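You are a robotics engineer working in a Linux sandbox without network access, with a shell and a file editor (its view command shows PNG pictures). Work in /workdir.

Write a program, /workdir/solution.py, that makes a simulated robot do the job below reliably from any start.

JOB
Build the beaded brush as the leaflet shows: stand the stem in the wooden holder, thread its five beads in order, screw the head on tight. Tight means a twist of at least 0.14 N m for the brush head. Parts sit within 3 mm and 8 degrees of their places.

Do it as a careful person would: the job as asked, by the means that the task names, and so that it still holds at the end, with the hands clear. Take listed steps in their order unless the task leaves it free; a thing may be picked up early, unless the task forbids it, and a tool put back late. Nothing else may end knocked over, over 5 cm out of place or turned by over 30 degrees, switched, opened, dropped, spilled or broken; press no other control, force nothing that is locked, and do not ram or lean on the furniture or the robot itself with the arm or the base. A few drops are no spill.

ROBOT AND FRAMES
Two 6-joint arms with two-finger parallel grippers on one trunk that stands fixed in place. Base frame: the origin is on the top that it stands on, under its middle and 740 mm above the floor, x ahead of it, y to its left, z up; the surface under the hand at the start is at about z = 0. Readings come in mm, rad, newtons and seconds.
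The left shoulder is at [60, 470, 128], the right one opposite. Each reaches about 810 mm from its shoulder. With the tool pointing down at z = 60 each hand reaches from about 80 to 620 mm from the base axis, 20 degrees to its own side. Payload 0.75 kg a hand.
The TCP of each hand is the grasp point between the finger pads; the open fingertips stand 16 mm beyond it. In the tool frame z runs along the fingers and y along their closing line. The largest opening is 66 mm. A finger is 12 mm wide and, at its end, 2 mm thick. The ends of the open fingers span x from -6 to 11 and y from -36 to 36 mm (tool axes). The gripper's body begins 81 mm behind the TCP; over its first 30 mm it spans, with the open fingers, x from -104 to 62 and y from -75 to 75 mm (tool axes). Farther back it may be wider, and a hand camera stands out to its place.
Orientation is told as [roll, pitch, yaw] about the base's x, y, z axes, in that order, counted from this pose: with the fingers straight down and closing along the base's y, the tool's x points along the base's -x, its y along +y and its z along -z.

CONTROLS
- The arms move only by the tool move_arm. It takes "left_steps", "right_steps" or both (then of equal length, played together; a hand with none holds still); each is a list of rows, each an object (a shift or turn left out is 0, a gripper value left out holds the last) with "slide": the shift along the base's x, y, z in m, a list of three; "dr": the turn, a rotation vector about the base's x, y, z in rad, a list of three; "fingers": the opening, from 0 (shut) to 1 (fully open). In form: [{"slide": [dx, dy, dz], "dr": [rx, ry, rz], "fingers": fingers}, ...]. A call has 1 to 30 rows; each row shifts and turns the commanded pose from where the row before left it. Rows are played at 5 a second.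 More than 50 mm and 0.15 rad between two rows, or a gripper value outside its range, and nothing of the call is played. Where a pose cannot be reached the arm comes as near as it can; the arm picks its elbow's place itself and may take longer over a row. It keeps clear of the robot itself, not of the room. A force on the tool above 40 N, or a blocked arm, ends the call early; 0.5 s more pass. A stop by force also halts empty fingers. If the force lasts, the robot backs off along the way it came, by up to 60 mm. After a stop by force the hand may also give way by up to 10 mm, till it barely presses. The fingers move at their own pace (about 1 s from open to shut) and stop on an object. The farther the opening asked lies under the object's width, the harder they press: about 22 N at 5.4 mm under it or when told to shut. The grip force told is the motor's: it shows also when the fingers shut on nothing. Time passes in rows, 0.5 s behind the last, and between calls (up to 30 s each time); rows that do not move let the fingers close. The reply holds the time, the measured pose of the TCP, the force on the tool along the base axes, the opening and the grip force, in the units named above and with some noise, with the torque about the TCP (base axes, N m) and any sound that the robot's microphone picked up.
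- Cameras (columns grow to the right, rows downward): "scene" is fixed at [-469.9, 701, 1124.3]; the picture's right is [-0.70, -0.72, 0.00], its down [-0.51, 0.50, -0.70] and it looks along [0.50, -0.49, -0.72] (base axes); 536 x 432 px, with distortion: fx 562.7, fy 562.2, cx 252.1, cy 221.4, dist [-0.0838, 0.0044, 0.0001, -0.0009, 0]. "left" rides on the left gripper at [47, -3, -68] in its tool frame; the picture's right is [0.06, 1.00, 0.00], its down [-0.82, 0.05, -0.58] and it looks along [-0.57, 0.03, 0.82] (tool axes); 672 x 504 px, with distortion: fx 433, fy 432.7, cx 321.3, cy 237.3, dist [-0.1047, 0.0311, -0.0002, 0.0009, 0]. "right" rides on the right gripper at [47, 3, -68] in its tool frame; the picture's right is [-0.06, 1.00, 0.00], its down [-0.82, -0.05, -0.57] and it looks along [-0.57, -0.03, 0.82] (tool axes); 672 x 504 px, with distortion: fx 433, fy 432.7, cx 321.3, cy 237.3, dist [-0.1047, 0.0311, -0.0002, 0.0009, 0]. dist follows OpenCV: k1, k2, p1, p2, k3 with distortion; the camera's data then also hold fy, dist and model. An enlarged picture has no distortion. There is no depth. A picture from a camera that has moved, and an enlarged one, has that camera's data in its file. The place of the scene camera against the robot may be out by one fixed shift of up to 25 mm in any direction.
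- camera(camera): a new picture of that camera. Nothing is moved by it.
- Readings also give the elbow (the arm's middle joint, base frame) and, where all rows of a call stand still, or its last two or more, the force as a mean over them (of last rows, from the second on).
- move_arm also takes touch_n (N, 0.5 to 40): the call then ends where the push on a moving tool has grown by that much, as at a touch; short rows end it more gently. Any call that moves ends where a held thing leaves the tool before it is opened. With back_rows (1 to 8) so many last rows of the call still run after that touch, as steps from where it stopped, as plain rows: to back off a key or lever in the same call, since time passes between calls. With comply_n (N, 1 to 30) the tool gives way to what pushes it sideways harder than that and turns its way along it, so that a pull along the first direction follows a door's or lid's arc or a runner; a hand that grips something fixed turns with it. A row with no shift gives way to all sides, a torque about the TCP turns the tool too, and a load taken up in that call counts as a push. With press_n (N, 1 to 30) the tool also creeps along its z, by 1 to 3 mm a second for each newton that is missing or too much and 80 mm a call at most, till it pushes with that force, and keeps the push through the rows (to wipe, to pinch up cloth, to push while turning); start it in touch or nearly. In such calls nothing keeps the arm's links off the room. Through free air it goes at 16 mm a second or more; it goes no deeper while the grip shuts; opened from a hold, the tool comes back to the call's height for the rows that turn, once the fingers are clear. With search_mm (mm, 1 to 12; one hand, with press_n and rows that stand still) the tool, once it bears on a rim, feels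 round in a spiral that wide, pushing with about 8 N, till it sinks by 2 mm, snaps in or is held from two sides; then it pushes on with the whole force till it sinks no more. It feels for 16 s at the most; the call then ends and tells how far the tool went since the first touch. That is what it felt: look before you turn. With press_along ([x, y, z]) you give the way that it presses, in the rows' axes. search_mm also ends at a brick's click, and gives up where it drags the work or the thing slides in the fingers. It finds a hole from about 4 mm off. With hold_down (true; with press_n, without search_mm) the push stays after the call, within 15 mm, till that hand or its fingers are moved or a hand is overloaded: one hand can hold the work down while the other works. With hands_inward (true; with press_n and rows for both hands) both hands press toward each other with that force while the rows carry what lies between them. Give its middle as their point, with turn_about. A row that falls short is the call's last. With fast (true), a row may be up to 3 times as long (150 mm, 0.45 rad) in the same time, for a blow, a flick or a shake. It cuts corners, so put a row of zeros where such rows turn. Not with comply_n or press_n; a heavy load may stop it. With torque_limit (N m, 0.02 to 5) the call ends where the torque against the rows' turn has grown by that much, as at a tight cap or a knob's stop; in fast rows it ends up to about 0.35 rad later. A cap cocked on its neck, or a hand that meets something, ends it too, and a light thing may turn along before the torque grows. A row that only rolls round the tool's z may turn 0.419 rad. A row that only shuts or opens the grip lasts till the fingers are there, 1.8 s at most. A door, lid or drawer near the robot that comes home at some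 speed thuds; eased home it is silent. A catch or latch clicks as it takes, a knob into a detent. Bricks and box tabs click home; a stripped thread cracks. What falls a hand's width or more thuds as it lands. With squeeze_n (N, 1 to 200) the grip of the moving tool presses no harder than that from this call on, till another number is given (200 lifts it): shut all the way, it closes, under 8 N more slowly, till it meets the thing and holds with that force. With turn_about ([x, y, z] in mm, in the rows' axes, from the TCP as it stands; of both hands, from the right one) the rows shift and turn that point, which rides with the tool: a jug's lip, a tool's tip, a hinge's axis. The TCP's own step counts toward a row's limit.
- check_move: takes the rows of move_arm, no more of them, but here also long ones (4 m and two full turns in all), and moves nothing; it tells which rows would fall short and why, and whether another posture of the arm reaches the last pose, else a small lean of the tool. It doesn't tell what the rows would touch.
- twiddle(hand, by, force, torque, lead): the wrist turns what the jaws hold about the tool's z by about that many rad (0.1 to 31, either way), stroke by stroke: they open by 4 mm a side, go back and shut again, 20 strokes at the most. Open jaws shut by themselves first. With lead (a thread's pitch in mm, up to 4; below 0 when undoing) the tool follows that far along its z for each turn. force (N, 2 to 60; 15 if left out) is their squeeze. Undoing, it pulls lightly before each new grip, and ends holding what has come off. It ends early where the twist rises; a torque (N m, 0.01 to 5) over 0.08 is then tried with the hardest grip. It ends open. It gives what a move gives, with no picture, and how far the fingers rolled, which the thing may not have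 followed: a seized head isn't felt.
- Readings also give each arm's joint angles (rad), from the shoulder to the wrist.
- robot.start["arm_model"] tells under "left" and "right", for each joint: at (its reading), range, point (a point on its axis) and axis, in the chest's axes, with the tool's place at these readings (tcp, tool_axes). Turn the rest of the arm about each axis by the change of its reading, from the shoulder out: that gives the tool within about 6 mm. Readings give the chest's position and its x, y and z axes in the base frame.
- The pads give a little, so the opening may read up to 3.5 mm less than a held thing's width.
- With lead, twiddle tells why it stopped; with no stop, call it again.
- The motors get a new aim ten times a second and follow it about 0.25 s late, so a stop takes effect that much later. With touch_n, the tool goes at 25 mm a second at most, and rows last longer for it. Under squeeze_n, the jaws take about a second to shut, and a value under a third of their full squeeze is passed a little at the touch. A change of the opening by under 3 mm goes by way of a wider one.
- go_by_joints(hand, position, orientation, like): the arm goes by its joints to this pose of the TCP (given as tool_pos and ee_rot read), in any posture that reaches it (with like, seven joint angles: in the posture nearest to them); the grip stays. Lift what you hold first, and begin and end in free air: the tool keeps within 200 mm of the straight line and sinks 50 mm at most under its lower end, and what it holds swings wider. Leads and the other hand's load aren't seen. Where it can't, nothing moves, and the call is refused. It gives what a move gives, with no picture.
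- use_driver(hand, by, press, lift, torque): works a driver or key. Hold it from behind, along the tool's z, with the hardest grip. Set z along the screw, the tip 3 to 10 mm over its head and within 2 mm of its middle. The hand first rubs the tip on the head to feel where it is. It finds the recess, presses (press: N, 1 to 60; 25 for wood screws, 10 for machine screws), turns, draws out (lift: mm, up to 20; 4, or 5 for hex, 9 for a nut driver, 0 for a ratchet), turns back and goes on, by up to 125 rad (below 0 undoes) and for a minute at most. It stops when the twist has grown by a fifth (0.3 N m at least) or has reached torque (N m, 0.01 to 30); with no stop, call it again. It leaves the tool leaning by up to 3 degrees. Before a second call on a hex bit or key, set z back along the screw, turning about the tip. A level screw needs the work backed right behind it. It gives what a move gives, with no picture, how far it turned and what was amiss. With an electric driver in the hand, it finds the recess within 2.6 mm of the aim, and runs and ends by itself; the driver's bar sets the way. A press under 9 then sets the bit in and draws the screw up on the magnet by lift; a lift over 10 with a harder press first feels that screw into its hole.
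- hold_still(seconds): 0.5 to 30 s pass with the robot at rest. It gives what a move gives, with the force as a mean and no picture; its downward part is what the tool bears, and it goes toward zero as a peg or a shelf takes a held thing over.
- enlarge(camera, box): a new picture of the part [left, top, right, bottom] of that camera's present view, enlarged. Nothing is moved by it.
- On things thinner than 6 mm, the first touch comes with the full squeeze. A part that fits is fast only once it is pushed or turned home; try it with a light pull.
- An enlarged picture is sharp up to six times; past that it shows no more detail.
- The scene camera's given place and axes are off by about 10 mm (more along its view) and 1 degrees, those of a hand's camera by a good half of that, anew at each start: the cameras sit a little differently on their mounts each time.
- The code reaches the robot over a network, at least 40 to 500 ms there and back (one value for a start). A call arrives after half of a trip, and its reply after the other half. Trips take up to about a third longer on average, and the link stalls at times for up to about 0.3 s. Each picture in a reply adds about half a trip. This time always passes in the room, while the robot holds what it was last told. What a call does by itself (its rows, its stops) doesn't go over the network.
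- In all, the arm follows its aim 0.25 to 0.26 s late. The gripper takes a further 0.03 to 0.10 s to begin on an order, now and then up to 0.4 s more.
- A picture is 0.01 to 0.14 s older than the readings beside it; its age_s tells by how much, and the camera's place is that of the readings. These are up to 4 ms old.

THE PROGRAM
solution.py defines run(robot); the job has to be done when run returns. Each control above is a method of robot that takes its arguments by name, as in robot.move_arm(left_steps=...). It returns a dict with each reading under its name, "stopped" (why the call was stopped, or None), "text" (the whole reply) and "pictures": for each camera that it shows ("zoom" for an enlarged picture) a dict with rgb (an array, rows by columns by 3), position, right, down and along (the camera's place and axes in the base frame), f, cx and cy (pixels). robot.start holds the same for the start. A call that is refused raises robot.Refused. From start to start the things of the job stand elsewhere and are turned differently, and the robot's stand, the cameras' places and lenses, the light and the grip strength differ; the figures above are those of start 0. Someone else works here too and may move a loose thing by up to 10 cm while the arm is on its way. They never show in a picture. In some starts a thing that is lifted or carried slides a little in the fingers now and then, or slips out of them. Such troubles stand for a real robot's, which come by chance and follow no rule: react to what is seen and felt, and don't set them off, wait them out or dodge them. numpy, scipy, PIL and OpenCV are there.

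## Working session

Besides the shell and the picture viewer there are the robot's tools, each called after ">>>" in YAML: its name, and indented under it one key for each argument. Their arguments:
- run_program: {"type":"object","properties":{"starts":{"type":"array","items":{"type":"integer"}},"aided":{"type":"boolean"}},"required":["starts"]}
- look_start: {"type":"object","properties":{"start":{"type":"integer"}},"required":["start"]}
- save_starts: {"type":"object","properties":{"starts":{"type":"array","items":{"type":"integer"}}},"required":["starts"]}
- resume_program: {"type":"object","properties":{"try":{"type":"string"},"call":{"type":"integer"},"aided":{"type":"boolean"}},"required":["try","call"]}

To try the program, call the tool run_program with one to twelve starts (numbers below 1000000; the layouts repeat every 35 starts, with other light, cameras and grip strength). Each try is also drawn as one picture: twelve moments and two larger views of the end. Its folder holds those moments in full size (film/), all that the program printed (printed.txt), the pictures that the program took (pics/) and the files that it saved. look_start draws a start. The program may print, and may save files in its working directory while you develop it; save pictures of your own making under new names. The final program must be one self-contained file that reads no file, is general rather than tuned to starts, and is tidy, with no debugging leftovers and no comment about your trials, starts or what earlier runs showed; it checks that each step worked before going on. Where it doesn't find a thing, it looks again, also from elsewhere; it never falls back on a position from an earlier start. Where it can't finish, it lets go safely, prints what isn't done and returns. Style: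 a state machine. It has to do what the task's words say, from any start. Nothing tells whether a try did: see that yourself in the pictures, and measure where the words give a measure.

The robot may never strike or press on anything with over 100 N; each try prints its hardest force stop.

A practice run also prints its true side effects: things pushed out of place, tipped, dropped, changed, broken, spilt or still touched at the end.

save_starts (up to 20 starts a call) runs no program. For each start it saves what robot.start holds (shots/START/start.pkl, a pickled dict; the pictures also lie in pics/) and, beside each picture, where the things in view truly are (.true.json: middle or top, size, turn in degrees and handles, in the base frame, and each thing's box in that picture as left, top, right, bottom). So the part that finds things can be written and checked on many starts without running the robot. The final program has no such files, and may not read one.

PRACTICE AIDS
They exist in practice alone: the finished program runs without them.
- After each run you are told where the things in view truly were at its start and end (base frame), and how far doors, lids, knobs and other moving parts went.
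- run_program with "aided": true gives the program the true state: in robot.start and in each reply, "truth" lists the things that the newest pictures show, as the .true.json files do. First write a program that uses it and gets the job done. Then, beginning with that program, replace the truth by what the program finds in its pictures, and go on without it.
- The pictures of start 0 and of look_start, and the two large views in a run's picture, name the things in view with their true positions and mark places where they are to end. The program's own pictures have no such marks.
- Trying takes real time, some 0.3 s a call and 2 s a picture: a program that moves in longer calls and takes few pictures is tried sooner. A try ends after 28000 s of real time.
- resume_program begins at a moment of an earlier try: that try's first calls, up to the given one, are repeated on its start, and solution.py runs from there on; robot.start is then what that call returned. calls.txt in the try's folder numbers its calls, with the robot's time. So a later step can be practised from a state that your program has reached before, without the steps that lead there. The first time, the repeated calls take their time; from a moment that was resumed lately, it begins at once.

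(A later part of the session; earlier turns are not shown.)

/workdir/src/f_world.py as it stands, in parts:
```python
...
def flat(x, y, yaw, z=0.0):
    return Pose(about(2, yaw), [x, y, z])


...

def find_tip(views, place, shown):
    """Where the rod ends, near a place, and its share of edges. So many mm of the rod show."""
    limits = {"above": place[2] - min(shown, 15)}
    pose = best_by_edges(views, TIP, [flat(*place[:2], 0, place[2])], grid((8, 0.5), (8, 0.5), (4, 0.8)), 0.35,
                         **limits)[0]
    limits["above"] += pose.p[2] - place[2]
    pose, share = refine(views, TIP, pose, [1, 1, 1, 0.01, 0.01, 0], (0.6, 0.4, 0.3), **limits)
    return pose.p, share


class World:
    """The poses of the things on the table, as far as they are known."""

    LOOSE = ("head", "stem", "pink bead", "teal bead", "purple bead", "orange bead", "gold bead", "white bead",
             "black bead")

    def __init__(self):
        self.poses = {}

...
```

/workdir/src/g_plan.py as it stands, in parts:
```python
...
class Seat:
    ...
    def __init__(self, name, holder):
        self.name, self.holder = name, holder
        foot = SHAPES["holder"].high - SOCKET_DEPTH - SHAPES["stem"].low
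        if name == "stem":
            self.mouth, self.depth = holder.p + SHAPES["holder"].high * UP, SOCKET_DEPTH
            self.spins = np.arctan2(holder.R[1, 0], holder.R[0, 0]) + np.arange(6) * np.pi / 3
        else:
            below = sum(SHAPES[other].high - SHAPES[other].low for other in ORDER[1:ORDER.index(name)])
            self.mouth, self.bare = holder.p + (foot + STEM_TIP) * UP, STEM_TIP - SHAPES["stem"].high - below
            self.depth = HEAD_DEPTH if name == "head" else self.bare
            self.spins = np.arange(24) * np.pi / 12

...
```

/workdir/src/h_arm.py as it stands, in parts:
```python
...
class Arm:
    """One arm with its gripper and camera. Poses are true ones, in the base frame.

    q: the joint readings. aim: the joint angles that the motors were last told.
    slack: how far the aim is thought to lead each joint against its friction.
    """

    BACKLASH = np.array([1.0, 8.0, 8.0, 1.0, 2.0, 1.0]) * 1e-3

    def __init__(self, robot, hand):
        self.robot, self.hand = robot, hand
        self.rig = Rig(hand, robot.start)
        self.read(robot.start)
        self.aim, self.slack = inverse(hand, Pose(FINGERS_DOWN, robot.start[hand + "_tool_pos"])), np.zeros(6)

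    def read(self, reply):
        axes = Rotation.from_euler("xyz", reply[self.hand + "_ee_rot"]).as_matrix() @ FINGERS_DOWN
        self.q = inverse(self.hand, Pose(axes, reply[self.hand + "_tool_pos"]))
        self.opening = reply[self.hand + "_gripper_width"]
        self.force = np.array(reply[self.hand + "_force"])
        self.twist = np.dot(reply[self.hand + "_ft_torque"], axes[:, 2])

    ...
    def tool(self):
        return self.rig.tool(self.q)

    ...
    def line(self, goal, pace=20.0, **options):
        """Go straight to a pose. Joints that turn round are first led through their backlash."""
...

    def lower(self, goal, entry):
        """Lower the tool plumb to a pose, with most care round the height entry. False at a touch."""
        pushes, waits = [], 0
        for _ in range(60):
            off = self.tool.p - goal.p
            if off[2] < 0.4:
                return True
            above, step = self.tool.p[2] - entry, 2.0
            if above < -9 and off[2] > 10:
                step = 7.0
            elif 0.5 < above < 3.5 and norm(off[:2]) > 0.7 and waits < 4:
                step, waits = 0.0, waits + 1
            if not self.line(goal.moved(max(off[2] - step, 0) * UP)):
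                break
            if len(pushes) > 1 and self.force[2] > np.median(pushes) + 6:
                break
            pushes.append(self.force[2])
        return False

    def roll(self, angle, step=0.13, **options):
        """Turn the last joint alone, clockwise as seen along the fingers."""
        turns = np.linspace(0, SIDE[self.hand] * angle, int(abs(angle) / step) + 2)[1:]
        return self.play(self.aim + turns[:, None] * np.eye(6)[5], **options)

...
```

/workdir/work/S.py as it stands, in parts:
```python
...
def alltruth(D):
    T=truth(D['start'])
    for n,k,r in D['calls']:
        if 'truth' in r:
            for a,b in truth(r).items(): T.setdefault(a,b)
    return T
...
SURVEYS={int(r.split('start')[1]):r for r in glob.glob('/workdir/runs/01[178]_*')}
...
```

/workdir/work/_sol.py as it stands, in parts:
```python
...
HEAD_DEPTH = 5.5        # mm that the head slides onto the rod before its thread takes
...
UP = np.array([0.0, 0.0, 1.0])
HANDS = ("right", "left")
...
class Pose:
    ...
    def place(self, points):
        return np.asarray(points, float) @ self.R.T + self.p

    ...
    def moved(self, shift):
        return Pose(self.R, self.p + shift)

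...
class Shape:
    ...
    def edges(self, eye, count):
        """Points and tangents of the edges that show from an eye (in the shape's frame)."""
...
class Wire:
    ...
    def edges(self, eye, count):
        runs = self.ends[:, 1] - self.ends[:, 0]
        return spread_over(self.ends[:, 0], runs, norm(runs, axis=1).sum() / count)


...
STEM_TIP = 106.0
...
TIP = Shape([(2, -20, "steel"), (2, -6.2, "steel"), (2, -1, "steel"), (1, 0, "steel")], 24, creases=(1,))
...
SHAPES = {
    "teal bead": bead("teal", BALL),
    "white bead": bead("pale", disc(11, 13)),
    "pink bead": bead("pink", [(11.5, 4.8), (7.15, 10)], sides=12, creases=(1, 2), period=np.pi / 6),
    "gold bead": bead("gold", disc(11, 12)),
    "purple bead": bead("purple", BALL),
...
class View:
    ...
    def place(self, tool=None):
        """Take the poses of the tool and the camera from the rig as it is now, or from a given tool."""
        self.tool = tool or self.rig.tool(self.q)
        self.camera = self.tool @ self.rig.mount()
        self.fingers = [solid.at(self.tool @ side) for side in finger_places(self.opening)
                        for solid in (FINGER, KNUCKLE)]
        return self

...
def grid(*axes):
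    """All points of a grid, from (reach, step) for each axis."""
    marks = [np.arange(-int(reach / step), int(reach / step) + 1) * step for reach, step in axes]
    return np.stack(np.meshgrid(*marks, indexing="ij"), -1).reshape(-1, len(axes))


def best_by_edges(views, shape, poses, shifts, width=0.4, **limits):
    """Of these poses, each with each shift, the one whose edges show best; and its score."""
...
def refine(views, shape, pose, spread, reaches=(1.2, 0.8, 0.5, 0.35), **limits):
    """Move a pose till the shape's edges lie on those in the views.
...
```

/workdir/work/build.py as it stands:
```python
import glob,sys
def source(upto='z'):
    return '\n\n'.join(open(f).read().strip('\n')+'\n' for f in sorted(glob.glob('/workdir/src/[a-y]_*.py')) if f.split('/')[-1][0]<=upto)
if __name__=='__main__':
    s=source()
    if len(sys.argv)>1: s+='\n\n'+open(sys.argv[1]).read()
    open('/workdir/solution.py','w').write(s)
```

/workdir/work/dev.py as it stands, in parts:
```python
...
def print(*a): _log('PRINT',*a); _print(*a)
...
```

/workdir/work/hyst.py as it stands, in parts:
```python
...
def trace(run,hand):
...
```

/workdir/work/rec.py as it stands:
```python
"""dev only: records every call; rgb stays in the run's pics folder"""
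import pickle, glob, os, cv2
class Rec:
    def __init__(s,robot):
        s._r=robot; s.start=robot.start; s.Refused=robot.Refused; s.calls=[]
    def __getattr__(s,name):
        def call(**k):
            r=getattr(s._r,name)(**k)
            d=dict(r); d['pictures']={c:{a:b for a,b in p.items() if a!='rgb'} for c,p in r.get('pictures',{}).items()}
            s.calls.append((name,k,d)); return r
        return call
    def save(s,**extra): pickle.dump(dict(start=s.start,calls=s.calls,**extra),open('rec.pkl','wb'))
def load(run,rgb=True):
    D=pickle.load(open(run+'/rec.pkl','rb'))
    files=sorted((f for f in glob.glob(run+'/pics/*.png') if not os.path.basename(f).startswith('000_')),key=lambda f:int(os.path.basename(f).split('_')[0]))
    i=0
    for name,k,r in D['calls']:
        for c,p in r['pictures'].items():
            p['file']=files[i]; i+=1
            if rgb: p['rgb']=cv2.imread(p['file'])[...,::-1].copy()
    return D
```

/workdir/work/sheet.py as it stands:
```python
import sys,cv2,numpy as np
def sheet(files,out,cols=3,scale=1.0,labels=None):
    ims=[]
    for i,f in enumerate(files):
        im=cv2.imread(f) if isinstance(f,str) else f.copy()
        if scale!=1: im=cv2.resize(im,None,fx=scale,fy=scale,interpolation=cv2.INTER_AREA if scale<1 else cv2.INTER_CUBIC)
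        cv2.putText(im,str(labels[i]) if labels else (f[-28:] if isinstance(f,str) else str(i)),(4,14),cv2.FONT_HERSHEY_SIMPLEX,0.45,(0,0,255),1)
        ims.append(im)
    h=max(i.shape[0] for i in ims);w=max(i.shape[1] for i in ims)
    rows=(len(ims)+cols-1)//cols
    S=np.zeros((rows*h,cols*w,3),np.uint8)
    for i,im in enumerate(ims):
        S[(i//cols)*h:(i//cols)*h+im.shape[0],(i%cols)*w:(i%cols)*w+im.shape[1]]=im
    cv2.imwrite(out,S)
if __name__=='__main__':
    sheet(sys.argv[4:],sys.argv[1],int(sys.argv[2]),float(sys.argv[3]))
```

```bash
cd /workdir/work; export OMP_NUM_THREADS=1 OPENBLAS_NUM_THREADS=1; python3 hyst.py ../runs/019_start15 right 60 140 | cut -c1-170
```

```text
60 dA [ -99.0  -41.9  -99.0   99.0] dq [ -99.0   -7.5  -99.0   99.0] A-q [  -2.3  -15.1   -1.0    0.0  -18.2   -4.8] tau [   0.3    1.4    1.0   -6.6]
61 dA [   3.8   50.8   92.1  -99.0] dq [  -1.8   22.3   85.0  -99.0] A-q [   3.2   13.4    6.0   -2.1  -28.1   -3.5] tau [   0.2   -1.0   -1.4    0.1]
64 dA [   0.0    0.0    0.0    0.0] dq [  -0.6    0.9    6.6   -8.2] A-q [   3.8   12.5   -0.7   -0.6  -19.9   -0.7] tau [  -0.3   -0.9   -1.5   -1.3]
66 dA [  -1.0  -75.8  -91.6   99.0] dq [  -3.7  -47.9  -84.1   99.0] A-q [   6.4  -15.5   -8.1   -5.4  -17.1   13.3] tau [   0.2    1.2    1.1   -3.4]
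67 dA [  99.0   95.8  -70.0   99.0] dq [  99.0   72.4  -75.2   99.0] A-q [  -2.0    7.9   -2.9   -5.0  -15.0   11.2] tau [  -1.0    0.5    2.7   10.1]
68 dA [ -89.8   62.3   99.0  -99.0] dq [ -85.4   50.9   99.0  -99.0] A-q [  -6.4   19.2    5.4   -6.8  -24.1   11.6] tau [   0.2   -1.1   -1.3    1.7]
69 dA [  -3.3   19.3    0.3   -7.1] dq [  -1.5   19.0    2.6  -10.7] A-q [  -8.2   19.5    3.1   -7.5  -20.5    9.4] tau [   0.3   -0.9   -0.9    4.1]
71 dA [ -51.2   49.3   50.1  -99.0] dq [ -49.8   54.2   50.4  -99.0] A-q [  -9.6   14.6    2.8   -7.0  -14.1    3.8] tau [   0.2   -1.4   -1.8    0.9]
73 dA [  50.0  -69.9  -68.7   99.0] dq [  43.3  -34.6  -60.4   99.0] A-q [  -2.8  -20.7   -5.6    3.3   -7.2   -2.8] tau [  -0.1    1.6    1.2   -6.1]
74 dA [   0.0    0.0    0.0    0.0] dq [   0.9   -0.0   -1.6    1.7] A-q [  -3.7  -20.7   -4.0    2.7   -8.9   -2.5] tau [  -0.4    0.2    0.9    2.0]
76 dA [ -99.0  -99.0   99.0  -99.0] dq [ -99.0  -99.0   99.0  -99.0] A-q [  -5.0   -2.3    6.8    1.5  -22.7   -6.5] tau [   0.2   -0.2   -2.8  -14.0]
79 dA [  99.0   99.0  -99.0   94.0] dq [  99.0   99.0  -99.0   83.1] A-q [  -3.7   13.2   -4.4    0.5  -11.8    1.3] tau [  -0.4    0.8    3.3   13.4]
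82 dA [ -90.6   99.0  -99.0   99.0] dq [ -81.7   99.0  -99.0   99.0] A-q [ -12.6    8.4   -5.2    6.7  -12.2   -0.0] tau [   0.1    0.7    3.0   12.7]
85 dA [   0.0    0.0    0.0    0.0] dq [  -3.4    3.9   -4.2    3.2] A-q [  -9.2    4.6   -1.0    3.3  -15.4  -11.0] tau [  -0.2    0.5    3.0   13.5]
87 dA [  99.0  -99.0   99.0   22.6] dq [  99.0  -99.0   99.0   21.5] A-q [  -7.2  -14.7    5.0   -8.9  -14.3   -7.0] tau [   0.6    0.3   -2.9  -23.5]
88 dA [   1.0  -11.3   -8.1    3.0] dq [   0.2   -8.5    0.5    0.6] A-q [  -6.5  -17.5   -3.6   -6.6  -11.9    3.0] tau [   0.5    1.3    0.0  -10.8]
90 dA [ -50.6   61.7   58.6  -99.0] dq [ -48.3   33.4   42.8  -93.1] A-q [  -8.7   10.8   12.2  -11.4  -27.4   10.4] tau [   0.0   -1.1   -1.3    3.0]
92 dA [ -20.5   39.7   28.0  -60.2] dq [ -22.9   35.8   35.9  -69.4] A-q [  -6.3   14.7    4.3   -8.4  -18.3    4.3] tau [   0.4   -1.1   -1.4    0.7]
93 dA [  -9.4   18.3    1.8  -15.7] dq [  -9.4   20.9    4.0  -18.8] A-q [  -6.3   12.1    2.2   -4.5  -15.2    5.2] tau [   0.5   -1.2   -1.2    3.0]
94 dA [  -5.1    3.7    1.8   -7.5] dq [  -0.2   -0.6    1.2   -1.4] A-q [ -11.2   16.4    2.8   -5.0  -21.2   10.6] tau [   0.3   -0.8   -0.9    2.2]
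95 dA [  -4.9    4.3    0.6   -6.1] dq [  -8.3    1.5   -0.6   -6.8] A-q [  -7.9   19.2    4.0   -6.1  -20.4   15.2] tau [   0.3   -1.0   -0.9    3.9]
96 dA [   5.4    2.8    1.2    3.1] dq [  -0.2    1.1    6.9   -3.7] A-q [  -2.3   21.0   -1.7   -6.5  -13.7    9.5] tau [  -0.1   -1.3   -1.4    1.7]
97 dA [   3.6    1.7  -21.7    4.4] dq [   3.0    4.5  -11.8    3.3] A-q [  -1.7   18.2  -11.6   -4.7  -12.5    3.5] tau [  -1.1    0.6    2.7   11.1]
98 dA [   0.0    0.0    0.0    0.0] dq [   3.7    3.2   -3.8    4.9] A-q [  -5.4   15.0   -7.8   -4.1  -17.5    2.8] tau [  -0.8    0.2    2.6   12.6]
99 dA [   0.0  -54.8  -18.5   47.5] dq [  -0.8  -19.8  -21.3   41.8] A-q [  -4.6  -19.9   -5.1   -2.3  -11.7   -1.9] tau [   0.3    1.7    1.2   -7.6]
100 dA [  -0.0  -48.1  -27.5   63.6] dq [   1.7  -52.5  -26.9   66.4] A-q [  -6.4  -15.5   -5.7   -1.9  -14.5   -2.4] tau [  -0.1    1.6    1.0   -7.4]
103 dA [   0.7  -72.0  -60.9   99.0] dq [   0.8  -74.3  -56.7   99.0] A-q [  -6.4  -13.2  -10.0    3.6   -9.0   -9.3] tau [  -0.4    1.6    1.4   -5.3]
104 dA [ -99.0   99.0  -99.0  -99.0] dq [ -99.0   99.0  -99.0  -99.0] A-q [  -3.9    5.5   -7.4   10.0  -15.8  -13.3] tau [   0.8    1.0    3.7   22.2]
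106 dA [  -0.3    8.5   -1.2   -8.5] dq [  -0.8   11.4   -5.6   -3.4] A-q [  -3.4    2.7   -2.9   12.2  -20.8  -14.9] tau [   1.5    0.4    3.2   22.4]
108 dA [ -51.0   99.0  -99.0   75.9] dq [ -47.3   99.0  -99.0   61.6] A-q [  -7.1   -0.6   -8.7    0.1   -6.6  -10.1] tau [   1.0    0.5    3.2   17.9]
110 dA [  61.5  -47.8   73.6  -45.6] dq [  53.5  -17.3   65.3  -43.5] A-q [   0.9  -31.1   -0.4   -2.3   -8.7    0.3] tau [  -1.1    0.8   -2.8  -19.7]
112 dA [   6.4   -2.2    3.8  -19.6] dq [   2.9   -2.4    2.8  -14.4] A-q [   4.4  -30.9    0.6   -1.2  -13.8   -1.8] tau [  -1.4    0.5   -3.3  -22.3]
113 dA [   3.5    1.0    1.0   -5.2] dq [   6.3   -0.7    0.4   -3.9] A-q [   1.7  -29.2    1.1    3.2  -15.1   -2.1] tau [  -0.8    0.8   -2.3  -16.1]
114 dA [  -4.8    3.7    0.6   -1.3] dq [  -0.0    0.3   -0.6   -1.0] A-q [  -3.1  -25.8    2.3    6.8  -15.4   -5.0] tau [  -0.4    0.9   -1.7  -12.4]
115 dA [  -2.7   12.2    3.1   -4.0] dq [  -1.9   -0.2    2.1   -2.5] A-q [  -3.9  -13.3    3.4    5.7  -17.0  -10.1] tau [  -0.5    0.1   -2.2  -12.6]
116 dA [  -0.8    3.6    1.3   -2.0] dq [   0.0   -0.3    2.0   -3.1] A-q [  -4.8   -9.5    2.7    2.6  -15.9  -12.1] tau [  -0.1   -0.8   -2.0   -7.2]
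117 dA [  -0.9    4.5   -0.7    0.2] dq [  -1.9   -0.5    1.1   -1.8] A-q [  -3.7   -4.4    0.8    2.0  -14.0  -11.1] tau [  -0.2   -0.4   -1.5   -6.8]
118 dA [   2.0    5.2   -4.8    3.6] dq [  -0.3    0.3   -0.5    0.6] A-q [  -1.5    0.5   -3.4    1.6  -11.0   -5.5] tau [   0.3   -0.3    0.3    4.8]
119 dA [   1.3    4.9   -2.7    0.9] dq [  -0.2    0.3   -0.1   -0.1] A-q [   0.1    5.0   -5.9    1.1  -10.0   -1.6] tau [   0.7   -0.2    1.4    8.8]
120 dA [   1.5    4.7   -1.7    0.8] dq [  -0.1    1.9    1.7   -2.4] A-q [   1.7    7.9   -9.3   -0.8   -6.8    1.9] tau [   0.1   -0.8    1.0   11.0]
121 dA [   1.6    4.8   -2.3    0.2] dq [   3.5    4.6   -1.2    1.2] A-q [  -0.2    8.1  -10.4    2.9   -7.8   -1.3] tau [   1.1    0.3    2.5   15.8]
122 dA [  -3.9    3.6   12.5   -9.0] dq [  -0.6    2.0    7.2   -8.4] A-q [  -3.5    9.7   -5.1    2.5   -8.4   -5.4] tau [  -0.0   -1.6   -1.6   -1.0]
123 dA [  -1.3    2.1  -14.7    5.7] dq [  -2.0    4.9   -5.4    4.4] A-q [  -2.9    6.8  -14.4   -2.2   -7.1   -8.0] tau [   1.3    0.7    3.6   18.6]
124 dA [   2.0    1.6   19.5  -13.1] dq [   0.4    0.8    3.0   -4.4] A-q [  -1.3    7.6    2.1    1.5  -15.7  -10.0] tau [  -0.2   -1.5   -1.3   -1.7]
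125 dA [   0.3    3.0    3.5   -7.8] dq [  -0.4    5.7    1.7   -8.0] A-q [  -0.6    4.8    3.8   -0.1  -15.5   -7.1] tau [  -0.4   -1.6   -1.4   -0.5]
126 dA [   0.6    1.7    4.8   -6.2] dq [  -0.3    3.5    2.7   -2.8] A-q [   0.3    3.1    5.9    0.1  -18.9   -1.2] tau [  -0.3   -1.9   -1.9   -2.2]
127 dA [   0.9    2.1    4.6   -8.8] dq [   0.7   -0.7    4.6   -8.7] A-q [   0.6    5.9    5.9    3.4  -18.9   -1.5] tau [  -0.1   -1.9   -1.5    0.2]
128 dA [   0.2    4.5    1.2   -2.5] dq [   3.1    4.2    3.3   -8.2] A-q [  -2.3    6.3    3.7   10.3  -13.3  -10.8] tau [  -0.4   -1.7   -1.4   -0.7]
129 dA [  -4.9    5.5    1.0   -1.4] dq [  -2.8    7.5    0.8   -1.4] A-q [  -4.4    4.3    3.9   11.5  -13.2  -12.1] tau [  -0.1   -1.6   -1.1    1.6]
130 dA [  -0.1    3.2    3.3   -7.0] dq [  -4.6    3.8    3.8   -3.4] A-q [   0.1    3.7    3.5    2.6  -16.8    0.4] tau [   0.2   -2.1   -1.4    2.6]
131 dA [   6.5    2.7    1.4   -7.8] dq [   1.9    0.9    5.0  -10.7] A-q [   4.8    5.6   -0.1   -6.7  -13.9    4.5] tau [  -1.1   -2.9   -2.8   -4.2]
132 dA [   2.7    4.9   -7.2   -1.2] dq [   0.4   -1.0    1.6   -2.7] A-q [   7.0   11.5   -8.9  -11.6  -12.4    0.9] tau [   0.7   -1.1    2.2   16.4]
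133 dA [   2.2    5.9  -10.6    5.5] dq [   3.7    4.4  -11.8   12.1] A-q [   5.6   13.0   -7.7    1.8  -19.0   -6.5] tau [   0.2   -1.8    2.7   21.2]
134 dA [  -3.5    1.3   24.3  -14.4] dq [  -4.2   -3.1   10.5  -11.0] A-q [   6.3   17.4    6.2   -1.4  -22.4   -5.7] tau [  -1.7   -7.1   -5.0   -3.3]
135 dA [   0.0    0.0    0.0    0.0] dq [  -0.6   -0.8    0.4    0.5] A-q [   6.9   18.2    5.8   -2.6  -23.0   -6.3] tau [   0.1    1.1    1.7    4.5]
136 dA [ -26.3  -67.9  -21.4   64.1] dq [ -16.5  -19.7   -7.1   47.9] A-q [  -2.9  -30.0   -8.4    1.2   -6.8   -3.6] tau [  -0.1    3.0    2.1   -1.0]
138 dA [ -42.1  -89.1  -13.7   88.7] dq [ -41.6  -84.7  -15.7   85.5] A-q [  -3.4  -34.4   -6.4   -7.3   -3.6    3.4] tau [   0.0    2.6    1.7   -2.7]
```

```bash
cd /workdir/work; export OMP_NUM_THREADS=1 OPENBLAS_NUM_THREADS=1; python3 hyst.py ../runs/019_start15 right 172 192 | cut -c1-170; echo; python3 hyst.py ../runs/019_start15 left 318 340 | cut -c1-170; tail -n +90 ../runs/019_start15/log.txt | cut -c1-260
```

```text
173 dA [ -99.0  -99.0   99.0   22.8] dq [ -99.0  -99.0   99.0   32.9] A-q [  -7.7  -24.1   11.3   -2.2  -11.8    1.9] tau [   0.1   -0.2   -3.2  -22.5]
175 dA [  -6.5   20.6   17.2  -15.0] dq [ -13.0   -2.1   25.3  -11.7] A-q [  -1.1   -1.4    3.2   -6.9  -15.1    6.2] tau [   0.1   -1.2   -2.5   -9.1]
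177 dA [ -99.0   25.2  -46.2   18.2] dq [ -99.0   20.4  -39.7   13.6] A-q [  -3.1    3.4   -3.3    0.6  -10.5   -4.2] tau [   0.6    0.8    3.7   19.3]
179 dA [  70.5   52.5  -33.7  -13.8] dq [  60.2   49.4  -27.0  -12.6] A-q [   7.2    6.5  -10.1  -10.8  -11.6   13.6] tau [  -0.6    0.4    3.2   20.2]
181 dA [  10.7    8.8   29.2  -23.9] dq [  14.3    3.3   18.9  -22.4] A-q [   3.5   12.0    0.2   -6.6  -13.2    7.1] tau [  -0.2   -1.8   -1.6   -1.9]
182 dA [  -5.7    5.5  -21.7   -1.6] dq [   0.7   12.7  -17.9    1.9] A-q [  -2.8    4.8   -3.5    2.2  -16.7   -3.6] tau [  -0.1    0.0    1.9   14.1]
183 dA [  -4.4  -23.2   28.2   -3.5] dq [  -0.4   -0.3   23.2   -7.5] A-q [  -6.8  -18.1    1.5    5.8  -12.8  -10.2] tau [  -0.2    0.2   -2.9  -17.2]
184 dA [  -4.0   -0.8    4.8  -17.8] dq [  -2.3    0.0    7.9  -19.3] A-q [  -8.5  -19.0   -1.5    3.3  -11.3  -13.7] tau [   0.3   -0.2   -3.2  -18.5]
185 dA [  -1.7    1.5    0.0   -2.8] dq [  -7.5   -0.7    1.4   -2.5] A-q [  -2.7  -16.7   -2.9   -3.0  -11.6    1.8] tau [   0.3    0.5   -1.7  -10.7]
186 dA [   7.8    4.3   -5.6   -0.3] dq [   4.8    0.3   -0.7   -0.5] A-q [   0.3  -12.7   -7.9    1.8  -11.3    1.0] tau [   0.1    1.0    0.3    1.1]
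187 dA [   1.0    3.0   -3.6    1.9] dq [   0.2   -1.7   -2.1   -0.5] A-q [   1.1   -8.0   -9.4    0.7   -8.9   -2.1] tau [   0.1    1.8    2.8   11.2]
188 dA [   0.8    7.8    8.0   -0.8] dq [  -0.6   -0.1    0.5   -0.2] A-q [   2.5   -0.1   -1.9   -5.8   -9.5    2.7] tau [  -0.2   -1.1   -2.3   -9.1]
189 dA [   1.3    3.0    6.8   -1.1] dq [   2.0    1.5   -0.3    2.2] A-q [   1.8    1.4    5.1   -4.4  -12.8    7.8] tau [  -0.5   -0.9   -1.7   -9.3]
190 dA [  -2.0    2.2    5.2   -5.0] dq [   0.6   -0.1    2.7   -0.5] A-q [  -0.8    3.7    7.7   -2.2  -17.3    7.3] tau [   0.3   -1.5   -1.7   -5.3]
191 dA [  -1.2    3.2    3.1   -7.4] dq [  -1.4    3.6    0.7   -1.1] A-q [  -0.6    3.3   10.1   -4.2  -23.7    6.6] tau [   0.6   -1.4   -1.2    0.1]
192 dA [   0.8    1.3    6.4  -12.1] dq [   0.1   -0.4   14.0  -23.0] A-q [   0.2    4.9    2.5   -5.0  -12.8    3.4] tau [  -0.7   -1.6   -1.8   -4.0]

318 dA [   1.0  -99.0  -99.0   99.0] dq [  -1.1  -99.0  -99.0   99.0] A-q [   7.3  -36.9   -4.6  -11.6    0.7   14.5] tau [   0.1    2.6    1.7   -0.3]
319 dA [ -99.0   95.3  -99.0   22.9] dq [ -99.0   57.6  -99.0   30.3] A-q [  -4.1    0.8   -3.5   -1.9   -6.8    4.7] tau [   0.1    1.3    4.4   27.1]
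321 dA [ -10.8   28.6   -5.0  -12.1] dq [  -7.2   22.8   -1.2  -14.5] A-q [  -7.7    6.6   -7.4   10.2   -4.3   -8.8] tau [   0.6    0.7    2.8   20.3]
323 dA [  99.0    2.4    5.3    9.0] dq [  91.9    8.6   -0.4   11.0] A-q [   3.8    0.4   -1.7   -5.1   -6.3    6.9] tau [  -0.2    1.7    4.7   27.5]
325 dA [ -49.8   42.8  -64.6    4.9] dq [ -44.0   40.6  -59.4    3.6] A-q [  -2.0    2.6   -6.9   -0.3   -5.0   -0.2] tau [   0.3    1.8    4.7   29.8]
327 dA [  -4.0    4.4   39.8  -28.8] dq [  -5.1    9.6   18.9  -22.7] A-q [  -0.9   -2.6   14.0   -1.1  -11.2    1.4] tau [   0.7   -1.0   -0.1    1.7]
328 dA [   3.1  -21.0    4.9   -2.2] dq [  -0.2    1.8    6.5   -0.3] A-q [   2.4  -25.4   12.4   -4.7  -13.0    7.5] tau [   0.4   -1.5   -3.6  -20.9]
329 dA [   1.3   -7.0   -6.2   -1.9] dq [  -0.1   -0.2    6.3  -11.0] A-q [   3.8  -32.2   -0.1   -0.4   -3.9    1.1] tau [  -0.1   -0.2   -4.3  -30.5]
330 dA [   1.4   -4.5   21.0   -9.6] dq [  -0.0   -0.6   11.7   -2.1] A-q [   5.2  -36.1    9.2    0.1  -11.4   -1.5] tau [   0.2   -1.4   -5.2  -32.7]
331 dA [   1.4   -1.2   12.2  -25.6] dq [   3.9   -0.2    7.4  -26.2] A-q [   2.7  -37.0   14.0   -1.6  -10.7   -2.8] tau [  -0.6   -0.9   -4.2  -26.4]
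332 dA [  -4.5   -0.6    6.5   -1.5] dq [   0.6   -1.2   15.3  -11.2] A-q [  -2.4  -36.4    5.2    0.6   -1.0   -1.7] tau [  -0.1   -0.5   -4.4  -29.5]
333 dA [  -3.1   11.2    1.9   -3.2] dq [  -3.4   -0.7    1.5   -0.7] A-q [  -2.2  -24.4    5.6    0.5   -3.5    2.5] tau [   0.1   -0.3   -2.2  -15.8]
334 dA [   1.1    7.0    0.7   -2.7] dq [   0.6   -0.2    0.6   -0.4] A-q [  -1.6  -17.3    5.7    4.8   -5.8   -2.0] tau [  -0.4   -0.2   -1.2   -9.1]
335 dA [  -0.8    3.8    0.3   -2.7] dq [  -0.2   -0.1   -0.5   -3.3] A-q [  -2.2  -13.3    6.5    6.1   -5.2   -7.4] tau [   0.5   -2.2   -3.4  -15.7]
336 dA [  -0.1    3.7   -1.6    6.1] dq [  -1.5   -0.1    6.3   -0.4] A-q [  -0.8   -9.6   -1.4   -1.2    1.4    1.3] tau [   0.1   -0.5   -0.8   -4.7]
337 dA [   2.0    5.0   -4.2   -8.3] dq [   0.6    1.2   -2.2    1.1] A-q [   0.5   -5.8   -3.4    1.7   -8.1    0.7] tau [  -0.4   -0.1    0.8    8.7]
338 dA [   0.8    3.8    3.7   -5.2] dq [  -0.1   -0.4    1.5   -8.1] A-q [   1.4   -1.7   -1.1    6.0   -5.2   -2.9] tau [  -0.1   -0.7    0.5    7.5]
339 dA [   0.9    4.0   -3.5    7.7] dq [  -0.5    0.5    1.0    1.4] A-q [   2.8    1.8   -5.6    1.5    1.2    3.4] tau [  -0.4    0.6    3.1   19.1]
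340 dA [   1.3    3.9   -0.3    0.0] dq [   0.3    1.6   -2.1    2.5] A-q [   3.8    4.1   -3.8   -4.9   -1.3   11.4] tau [  -0.2   -0.3    1.7   14.8]
    truth [230.0, -50.0, 87.0] tilt 0 yaw 120.0 open 41.4 twist -0.07 turned 0.0
INSPECT [gold bead left] call 355 t 18
    study gold bead [118.2  42.3   4.9] tilt 0 yaw -27 share 0.36
    truth [122.0, 42.0, 6.0] tilt 0 yaw 2.0 open 66.1 twist -0.01 turned 0.0
PLAN [gold bead left] call 365 t 19
APPROACH [gold bead left] call 369 t 20
    sharpen gold bead d[ 0.4  0.4 -0.6] tilt 0 share 0.51
    truth [122.0, 42.0, 6.0] tilt 0 yaw 2.0 open 39.9 twist 0.02 turned 0.0
GRASP [gold bead left] call 379 t 20
    find_load d[-1.2  0.2  0.4] turn [ 1.1 -1.4 -0.2] share 0.59
CARRY [gold bead left] call 383 t 20
    find_load d[ 0.1 -0.1 -0. ] turn [-0.8 -0.6  0.1] share 0.53
ALIGN [gold bead left] call 387 t 20
    find_tip d[0.6 5.3 0.4] share 0.64
INSERT [gold bead left] call 391 t 20
    find_load d[0. 0. 0.] turn [-0.3  0.1 -0.1] share 0.54
    lower True 6:0.7/4 1:0.6/3 -0:0.7/2 -3:0.7/4 -3:0.8/5 -4:0.6/-1 -5:0.4/1 -8:0.2/0 -8:1.6/4 -12:0.3/4 -18:1.2/6 -24:0.5/5 -32:0.7/6 -34:0.9/-2 -37:0.9/-4
    truth [227.0, -49.0, 156.0] tilt 2 yaw 60.0 open 20.5 twist -0.02 turned 0.0
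RELEASE [gold bead left] call 411 t 21
    sharpen gold bead d[ 0.9 -0.9 -1.3] tilt 0 share 0.43
    truth [230.0, -50.0, 103.0] tilt 0 yaw 60.0 open 40.3 twist -0.01 turned 0.0
INSPECT [purple bead left] call 416 t 21
    study purple bead [315.1 145.1   7.1] tilt 0 yaw 170 share 0.41
    truth [320.0, 143.0, 9.0] tilt 0 yaw -147.0 open 66.1 twist 0.00 turned 0.0
PLAN [purple bead left] call 426 t 22
APPROACH [purple bead left] call 430 t 22
    sharpen purple bead d[-0.4  0.5 -1.9] tilt 0 share 0.40
    truth [320.0, 143.0, 9.0] tilt 0 yaw -147.0 open 39.1 twist -0.08 turned 0.0
GRASP [purple bead left] call 440 t 22
    find_load d[-2.5  0.1  0.5] turn [ 0.7 -0.3 -0.7] share 0.54
CARRY [purple bead left] call 444 t 22
    find_load d[ 0.3  0.  -0.3] turn [-0.2 -0.1 -0.4] share 0.60
ALIGN [purple bead left] call 447 t 23
    find_tip d[ 0.7  5.5 -4. ] share 0.53
INSERT [purple bead left] call 451 t 23
    find_load d[ 0. -0. -0.] turn [-0.1  0.  -0.1] share 0.63
    lower False 5:1.2/5 3:0.5/4 -0:0.5/3 -1:0.4/3 -2:0.3/4 -3:0.4/3 -5:1.2/1 -8:1.1/5 -8:0.4/4 -9:0.3/5 -15:0.7/6 -19:0.2/4 -20:0.2/5 -21:1.5/11
    truth [229.0, -50.0, 162.0] tilt 1 yaw 148.0 open 19.4 twist 0.07 turned 0.0
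RELEASE [purple bead left] call 470 t 23
    sharpen purple bead d[ 0.5 -0.2  4.1] tilt 0 share 0.47
PRINT purple bead: it is not seen on its seat
    truth [230.0, -50.0, 118.0] tilt 0 yaw 149.0 open 39.1 twist -0.03 turned 0.0
SEARCH [purple bead left] call 475 t 23
PRINT purple bead: looking for it again
SURVEY [purple bead left] call 475 t 23
INSPECT [purple bead right] call 527 t 26
    truth [230.0, -50.0, 118.0] tilt 0 yaw 149.0 open 66.1 twist 0.09 turned 0.0
SEARCH [purple bead right] call 527 t 26
PRINT purple bead: looking for it again
SURVEY [purple bead right] call 527 t 26
INSPECT [purple bead left] call 579 t 30
    truth [230.0, -50.0, 118.0] tilt 0 yaw 149.0 open 66.1 twist -0.04 turned 0.0
SEARCH [purple bead left] call 579 t 30
PRINT purple bead: looking for it again
SURVEY [purple bead left] call 579 t 30
INSPECT [purple bead right] call 631 t 33
    truth [230.0, -50.0, 118.0] tilt 0 yaw 149.0 open 66.1 twist 0.09 turned 0.0
SEARCH [purple bead right] call 631 t 33
PRINT purple bead: looking for it again
SURVEY [purple bead right] call 631 t 33
INSPECT [purple bead left] call 683 t 37
    truth [230.0, -50.0, 118.0] tilt 0 yaw 149.0 open 66.1 twist -0.02 turned 0.0
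SEARCH [purple bead left] call 683 t 37
PRINT purple bead: looking for it again
SURVEY [purple bead left] call 683 t 37
INSPECT [purple bead right] call 735 t 40
    truth [230.0, -50.0, 118.0] tilt 0 yaw 149.0 open 66.1 twist 0.08 turned 0.0
SEARCH [purple bead right] call 735 t 40
PRINT purple bead: looking for it again
FINISH [purple bead right] call 735 t 40
PRINT Not done: the purple bead is not fitted, the head is not fitted, the head is not tight.
```

```bash
cd /workdir/work; export OMP_NUM_THREADS=1 OPENBLAS_NUM_THREADS=1; cat > t19.py <<'E'
from S import *
for n in sorted(SURVEYS):
    D=load(SURVEYS[n],False); s=D['start']; T=alltruth(D)
    print(n,s['left_tool_pos'],s['right_tool_pos'],np.round(s['left_ee_rot'],1),np.round(s['right_ee_rot'],1))
E
python3 t19.py; cat ../runs/019_start5/log.txt | head -20; ls ../runs/019_start5
```

```text
0 [396.4, 470.0, 236.2] [336.5, -343.5, 240.9] [0. 0. 0.] [-0.  0.  0.]
1 [287.5, 43.1, 262.4] [319.9, -269.9, 275.5] [ 0.  0. -0.] [-0.  0.  0.]
2 [307.1, 176.8, 256.8] [287.5, -39.3, 264.6] [ 0.  0. -0.] [-0.  0.  0.]
3 [339.9, 100.0, 216.1] [335.7, -250.5, 276.7] [ 0.  0. -0.] [-0.  0. -0.]
4 [395.5, 470.5, 203.8] [245.0, -374.0, 323.2] [ 0.  0. -0.] [-0.  0. -0.]
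5 [289.7, 11.0, 216.0] [331.9, -254.8, 256.5] [ 0.  0. -0.] [-0.  0.  0.]
6 [395.8, 469.7, 204.6] [286.0, -304.7, 335.7] [0. 0. 0.] [-0.  0.  0.]
7 [372.8, 190.1, 216.9] [315.6, -159.9, 217.7] [ 0.  0. -0.] [-0.  0.  0.]
8 [396.7, 469.9, 270.0] [352.1, -428.3, 275.4] [-0.  0. -0.] [-0.  0.  0.]
9 [352.8, 34.5, 214.9] [341.8, -413.8, 278.3] [ 0.  0. -0.] [-0.  0.  0.]
10 [396.6, 469.6, 258.5] [341.2, -399.9, 263.2] [ 0.  0. -0.] [-0.  0.  0.]
11 [336.0, 356.0, 288.1] [353.2, -31.2, 215.1] [ 0.  0. -0.] [-0.  0.  0.]
12 [290.4, 6.3, 214.9] [301.4, -290.3, 316.9] [ 0.  0. -0.] [-0.  0.  0.]
13 [350.2, 54.7, 216.2] [336.9, -247.7, 272.8] [0. 0. 0.] [-0.  0.  0.]
14 [395.5, 470.8, 204.7] [358.6, -393.8, 311.6] [0. 0. 0.] [-0.  0. -0.]
15 [396.2, 470.6, 204.6] [306.5, -285.3, 312.6] [ 0.  0. -0.] [-0.  0.  0.]
16 [397.0, 470.4, 294.2] [331.6, -344.0, 299.0] [0. 0. 0.] [-0.  0. -0.]
17 [396.6, 470.3, 266.1] [333.6, -360.9, 271.1] [ 0.  0. -0.] [-0.  0.  0.]
18 [352.4, 40.0, 215.6] [276.3, -221.4, 304.6] [0. 0. 0.] [-0.  0.  0.]
19 [290.1, 4.5, 214.7] [296.6, -295.3, 287.6] [ 0.  0. -0.] [-0.  0.  0.]
20 [290.0, -8.1, 218.2] [333.7, -449.5, 267.2] [ 0.  0. -0.] [0. 0. 0.]
21 [290.3, -3.5, 214.3] [378.9, -422.9, 261.9] [ 0.  0. -0.] [0. 0. 0.]
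22 [322.9, 145.5, 217.1] [330.9, -126.9, 217.2] [ 0.  0. -0.] [-0.  0. -0.]
23 [290.2, 0.2, 214.9] [312.2, -278.8, 333.6] [ 0.  0. -0.] [-0.  0.  0.]
24 [374.2, 187.7, 216.8] [275.6, -91.2, 264.5] [ 0.  0. -0.] [-0.  0.  0.]
25 [289.7, 14.3, 216.1] [392.3, -364.7, 270.4] [ 0.  0. -0.] [-0.  0.  0.]
26 [396.8, 470.3, 286.7] [249.3, -372.5, 292.2] [ 0.  0. -0.] [-0.  0. -0.]
27 [290.4, -4.3, 214.8] [287.7, -402.7, 287.0] [0. 0. 0.] [-0.  0.  0.]
28 [395.9, 469.4, 204.9] [286.8, -304.6, 348.3] [0. 0. 0.] [-0.  0.  0.]
29 [325.8, 139.7, 216.7] [343.5, -87.8, 239.1] [ 0.  0. -0.] [-0.  0.  0.]
30 [395.9, 471.0, 237.9] [305.1, -474.8, 243.2] [0. 0. 0.] [-0.  0.  0.]
31 [396.6, 469.9, 248.7] [321.5, -472.9, 253.3] [0. 0. 0.] [-0.  0.  0.]
32 [395.3, 469.7, 203.8] [340.7, -443.1, 322.2] [ 0.  0. -0.] [-0.  0. -0.]
33 [290.5, -4.7, 215.5] [315.1, -275.2, 306.5] [ 0.  0. -0.] [-0.  0.  0.]
34 [289.7, 13.7, 214.9] [310.6, -345.3, 317.0] [ 0.  0. -0.] [-0.  0.  0.]
BEGIN [stem right] call 0 t 0
PRINT stem: the arm was stopped
RECOVER [stem left] call 2 t 0
SEARCH [stem left] call 3 t 0
PRINT stem: looking for it again
SURVEY [stem left] call 3 t 0
FIND_HOLDER [stem right] call 55 t 7
    study holder [232.3 -47.2  10.4] tilt 0 yaw 90 share 0.23
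SEARCH [stem right] call 65 t 8
PRINT stem: looking for it again
SURVEY [stem right] call 65 t 8
FIND_HOLDER [stem left] call 117 t 14
    study holder [229.8 -51.5  14.7] tilt 1 yaw 90 share 0.22
SEARCH [stem right] call 129 t 15
PRINT stem: looking for it again
SURVEY [stem right] call 129 t 15
FIND_HOLDER [stem left] call 181 t 21
    study holder [230.5 -50.7  13.4] tilt 1 yaw 91 share 0.25
SEARCH [stem right] call 193 t 22
PRINT stem: looking for it again
calls.txt
film
film.png
log.txt
pics
printed.txt
rec.pkl
solution.py
```

```bash
cd /workdir/work; export OMP_NUM_THREADS=1 OPENBLAS_NUM_THREADS=1; cat > t20.py <<'E'
from hyst import *
np.set_printoptions(precision=0,formatter={'float':lambda x:'%5.0f'%x})
for hand in HANDS:
    E=[]
    for n in sorted(SURVEYS):
        o=trace(SURVEYS[n],hand)
        if len(E) and len(o)!=len(E[0]): print(n,len(o)); o=o[-len(E[0]):]
        if any(x[1] is None for x in o): print('none',n); continue
        if len(E) and len(o)!=len(E[0]): continue
        E.append([np.r_[x[1]-x[2],x[2]] for x in o])
    E=np.array(E)*1e3; print(E.shape)
    for i in range(E.shape[1]): print(i,'dir',np.sign(np.median(E[:,i,6:]-E[:,i-1,6:],0)),'med',np.median(E[:,i,:6],0),'sd',E[:,i,:6].std(0))
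E
python3 t20.py
```

```text
2 10
none 11
(33, 11, 12)
0 dir [    1     1    -1    -1    -1     1] med [    4   -23    16     2   -10     4] sd [    5     7     8     2     7     5]
1 dir [   -1    -1     1     1     1    -1] med [   -1   -17    19    -1    -9    -3] sd [    9     4     7     5     7     9]
2 dir [    1    -1     1     1     1     1] med [    9   -12    19    -1    -7     7] sd [    8     3     7     3     6     8]
3 dir [    1    -1    -1    -1    -1     1] med [    4     1     1    -3   -15     1] sd [    8    10     7     4     6     9]
4 dir [    1    -1     1    -1     1    -1] med [    7   -12    18    -8    -7    -1] sd [    6     4     7     3     7     8]
5 dir [   -1     1    -1     1    -1    -1] med [   -3     1     2    -2   -23    -4] sd [    5     5     8     2     8     6]
6 dir [    1     1    -1     1     1     1] med [    6    -2     1    -3   -16     2] sd [    3     5    11     3     9     4]
7 dir [    1     1    -1    -1     1     1] med [    5    -1     3    -5    -7     8] sd [    4     3     9     4     8     4]
8 dir [    1    -1     1    -1    -1     1] med [   -2   -30    14     1   -17     6] sd [    3     4     7     3     6     5]
9 dir [   -1    -1     1     1    -1    -1] med [   -5   -21    13     2   -13    -6] sd [    6     4     8     5     9     6]
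10 dir [   -1    -1     1    -1     1     1] med [   -2   -13    15    -5    -6     5] sd [    8     5     9     4     7     9]
5 10
9 10
none 12
none 19
20 10
21 10
none 23
none 25
none 27
none 33
34 10
(24, 11, 12)
0 dir [   -1     1    -1    -1    -1     1] med [    2   -24    15     1    -9     4] sd [    5    12    26     2    16     5]
1 dir [   -1    -1     1     1     1    -1] med [    2   -19    26    -0   -11     2] sd [    9     5     8     5     9     7]
2 dir [    1    -1     1     1     1     1] med [    9   -13    24     0   -11     7] sd [   16     6     7     5     8    15]
3 dir [    1    -1    -1    -1    -1     1] med [    9    -3     7    -1   -19     6] sd [   18     7     8     6     7    16]
4 dir [    1    -1     1    -1     1    -1] med [    9   -14    24    -8   -11     3] sd [   17     2     7     3     8    17]
5 dir [   -1     1    -1     1    -1    -1] med [   -2    -0    10    -2   -27    -2] sd [    7     5     9     2     9     8]
6 dir [    1     1    -1     1     1     1] med [    5    -5    11    -2   -22     2] sd [    5     6    12     2    11     5]
7 dir [    1     1    -1    -1     1     1] med [    5    -3    10    -5   -11     9] sd [    6     3     9     6     8     5]
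8 dir [    1    -1     1    -1    -1     1] med [   -2   -30    23     1   -24     9] sd [    5     5     7     2     7     5]
9 dir [   -1    -1     1     1    -1    -1] med [   -3   -21    20     1   -16    -7] sd [   11     4     9     8     9    12]
10 dir [   -1    -1     1    -1     1     1] med [   -5   -17    24    -4   -10     7] sd [   13     5     8     6     7    13]
```

```bash
cd /workdir/work; export OMP_NUM_THREADS=1 OPENBLAS_NUM_THREADS=1; cat > t21.py <<'E'
from S import *
D=load('../runs/019_start15')
ims=[]
for i,(n,k,r) in enumerate(D['calls']):
    if n=='enlarge' and any(a<=i<=a+3 for a in (175,250,387,447)): ims.append(r['pictures']['zoom']['rgb'][...,::-1]); print(i,ims[-1].shape)
ims=[cv2.resize(i,(448,336),interpolation=cv2.INTER_AREA) for i in ims]
cv2.imwrite('/tmp/a.png',np.vstack([np.hstack(ims[:4]),np.hstack(ims[4:8])]))
E
python3 t21.py; cat sheet.py
```

```text
176 (506, 672, 3)
178 (506, 672, 3)
251 (506, 672, 3)
253 (506, 672, 3)
388 (506, 672, 3)
390 (506, 672, 3)
448 (506, 672, 3)
450 (506, 672, 3)
import sys,cv2,numpy as np
def sheet(files,out,cols=3,scale=1.0,labels=None):
    ims=[]
    for i,f in enumerate(files):
        im=cv2.imread(f) if isinstance(f,str) else f.copy()
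        if scale!=1: im=cv2.resize(im,None,fx=scale,fy=scale,interpolation=cv2.INTER_AREA if scale<1 else cv2.INTER_CUBIC)
        cv2.putText(im,str(labels[i]) if labels else (f[-28:] if isinstance(f,str) else str(i)),(4,14),cv2.FONT_HERSHEY_SIMPLEX,0.45,(0,0,255),1)
        ims.append(im)
    h=max(i.shape[0] for i in ims);w=max(i.shape[1] for i in ims)
    rows=(len(ims)+cols-1)//cols
    S=np.zeros((rows*h,cols*w,3),np.uint8)
    for i,im in enumerate(ims):
        S[(i//cols)*h:(i//cols)*h+im.shape[0],(i%cols)*w:(i%cols)*w+im.shape[1]]=im
    cv2.imwrite(out,S)
if __name__=='__main__':
    sheet(sys.argv[4:],sys.argv[1],int(sys.argv[2]),float(sys.argv[3]))
```

View /tmp/a.png

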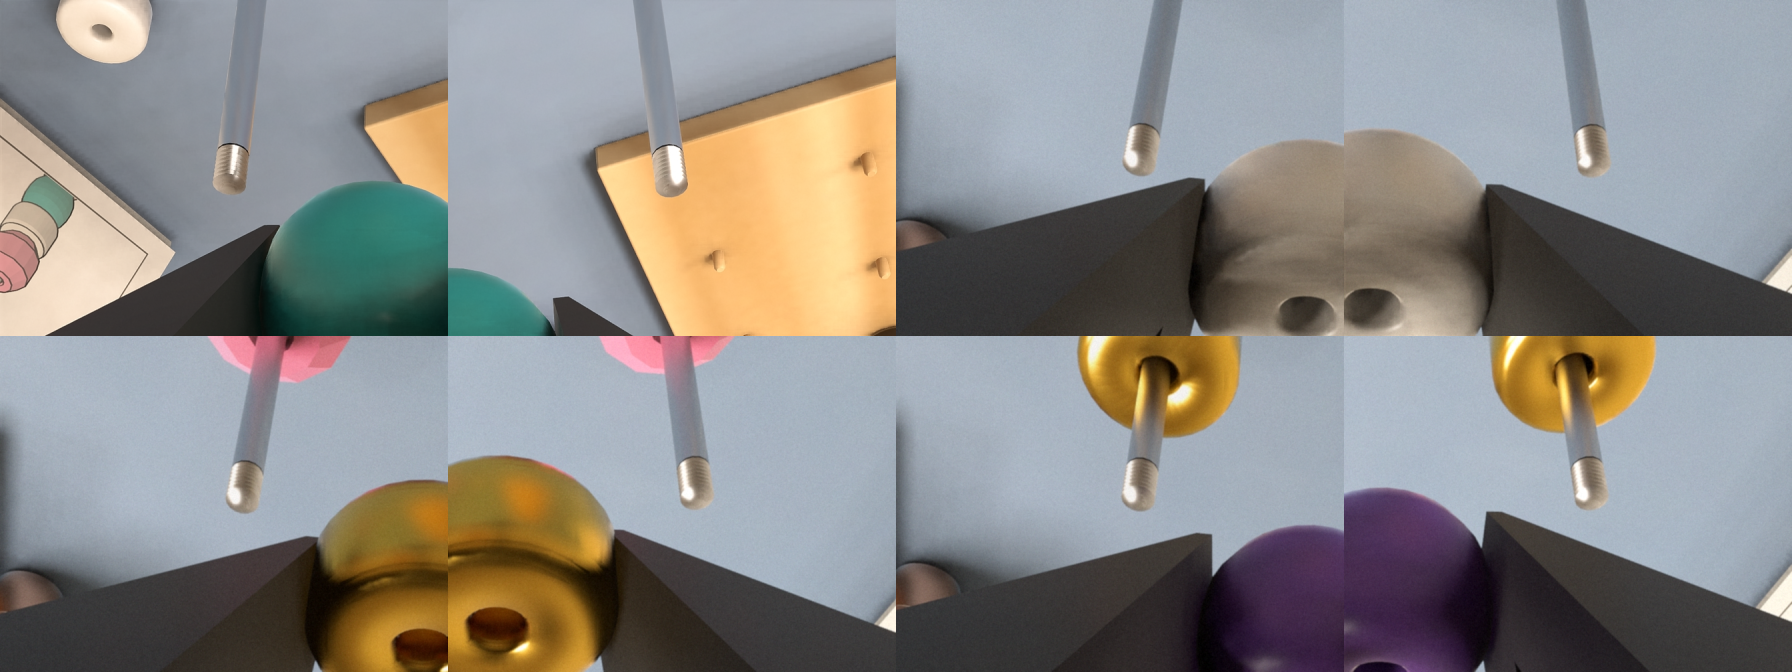

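```bash
cd /workdir; python3 - <<'E'
import re
def sub(f,a,b,cnt=1):
    s=open(f).read(); assert s.count(a)>=1,(f,a); open(f,'w').write(s.replace(a,b) if cnt==0 else s.replace(a,b,cnt))
f='src/f_world.py'
s=open(f).read()
a=s.index('def find_tip'); b=s.index('class World')
s=s[:a]+'''def find_tip(views, place, blockers, reach):
    """Where the rod ends, within reach of a place; and its share of edges."""
    pose = flat(*place[:2], 0, place[2])
    shifts = grid((reach, 0.5), (reach, 0.5), (3.2, 0.8))
    pose = best_by_edges(views, TIP, [pose], shifts, 0.35, above=pose.p[2] - 9)[0]
    pose, share = refine(views, TIP, pose, [1, 1, 1, 0.01, 0.01, 0], (0.6, 0.4, 0.3), blockers=blockers,
                         above=pose.p[2] - 12)
    return pose.p, share


'''+s[b:]
open(f,'w').write(s)
f='src/h_arm.py'
sub(f,'[1.0, 8.0, 8.0, 1.0, 2.0, 1.0]','[2.5, 13.0, 4.5, 2.0, 3.5, 2.0]')
s=open(f).read()
a=s.index('    def lower'); b=s.index('    def roll')
s=s[:a]+'''    def lower(self, goal, entry):
        """Lower the tool plumb to a pose, with most care round the height entry. False at a touch."""
        pushes = []
        for _ in range(70):
            off = self.tool.p - goal.p
            if off[2] < 0.4:
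                return True
            above = self.tool.p[2] - entry
            step = 7.0 if above < -9 and off[2] > 10 else np.clip(above - 6, 2, 5)
            if not self.line(goal.moved(max(off[2] - step, 0) * UP)):
                break
            if len(pushes) > 1 and self.force[2] > np.median(pushes[-8:]) + 7:
                break
            pushes.append(self.force[2])
        return False

'''+s[b:]
open(f,'w').write(s)
f='src/g_plan.py'
sub(f,'''            self.mouth, self.bare = holder.p + (foot + STEM_TIP) * UP, STEM_TIP - SHAPES["stem"].high - below
            self.depth = HEAD_DEPTH if name == "head" else self.bare
''','''            self.mouth = holder.p + (foot + STEM_TIP) * UP
            self.depth = HEAD_DEPTH if name == "head" else STEM_TIP - SHAPES["stem"].high - below
''')
E
cat src/i_job.py | sed -n 1,12p
```

```text
# --------------------------------------------------------------------------
# The job
# --------------------------------------------------------------------------

# Tool poses (x, y, z, yaw, pitch) of the right arm; the left arm's are their mirror images.
PARKED = (220, -470, 290, 0.0, 0.0)
SURVEY = [(170, -430, 270, 0.25, -0.1), (130, -350, 290, 0.7, 0.05), (120, -380, 270, 1.75, -0.1),
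          (260, -330, 280, 2.4, 0.0), (290, -180, 290, 2.6, 0.05), (200, -170, 300, 1.5, -0.3),
          (130, -130, 270, 0.1, 0.25), (250, -250, 280, 1.1, 0.3)]


class Setback(Exception):
```

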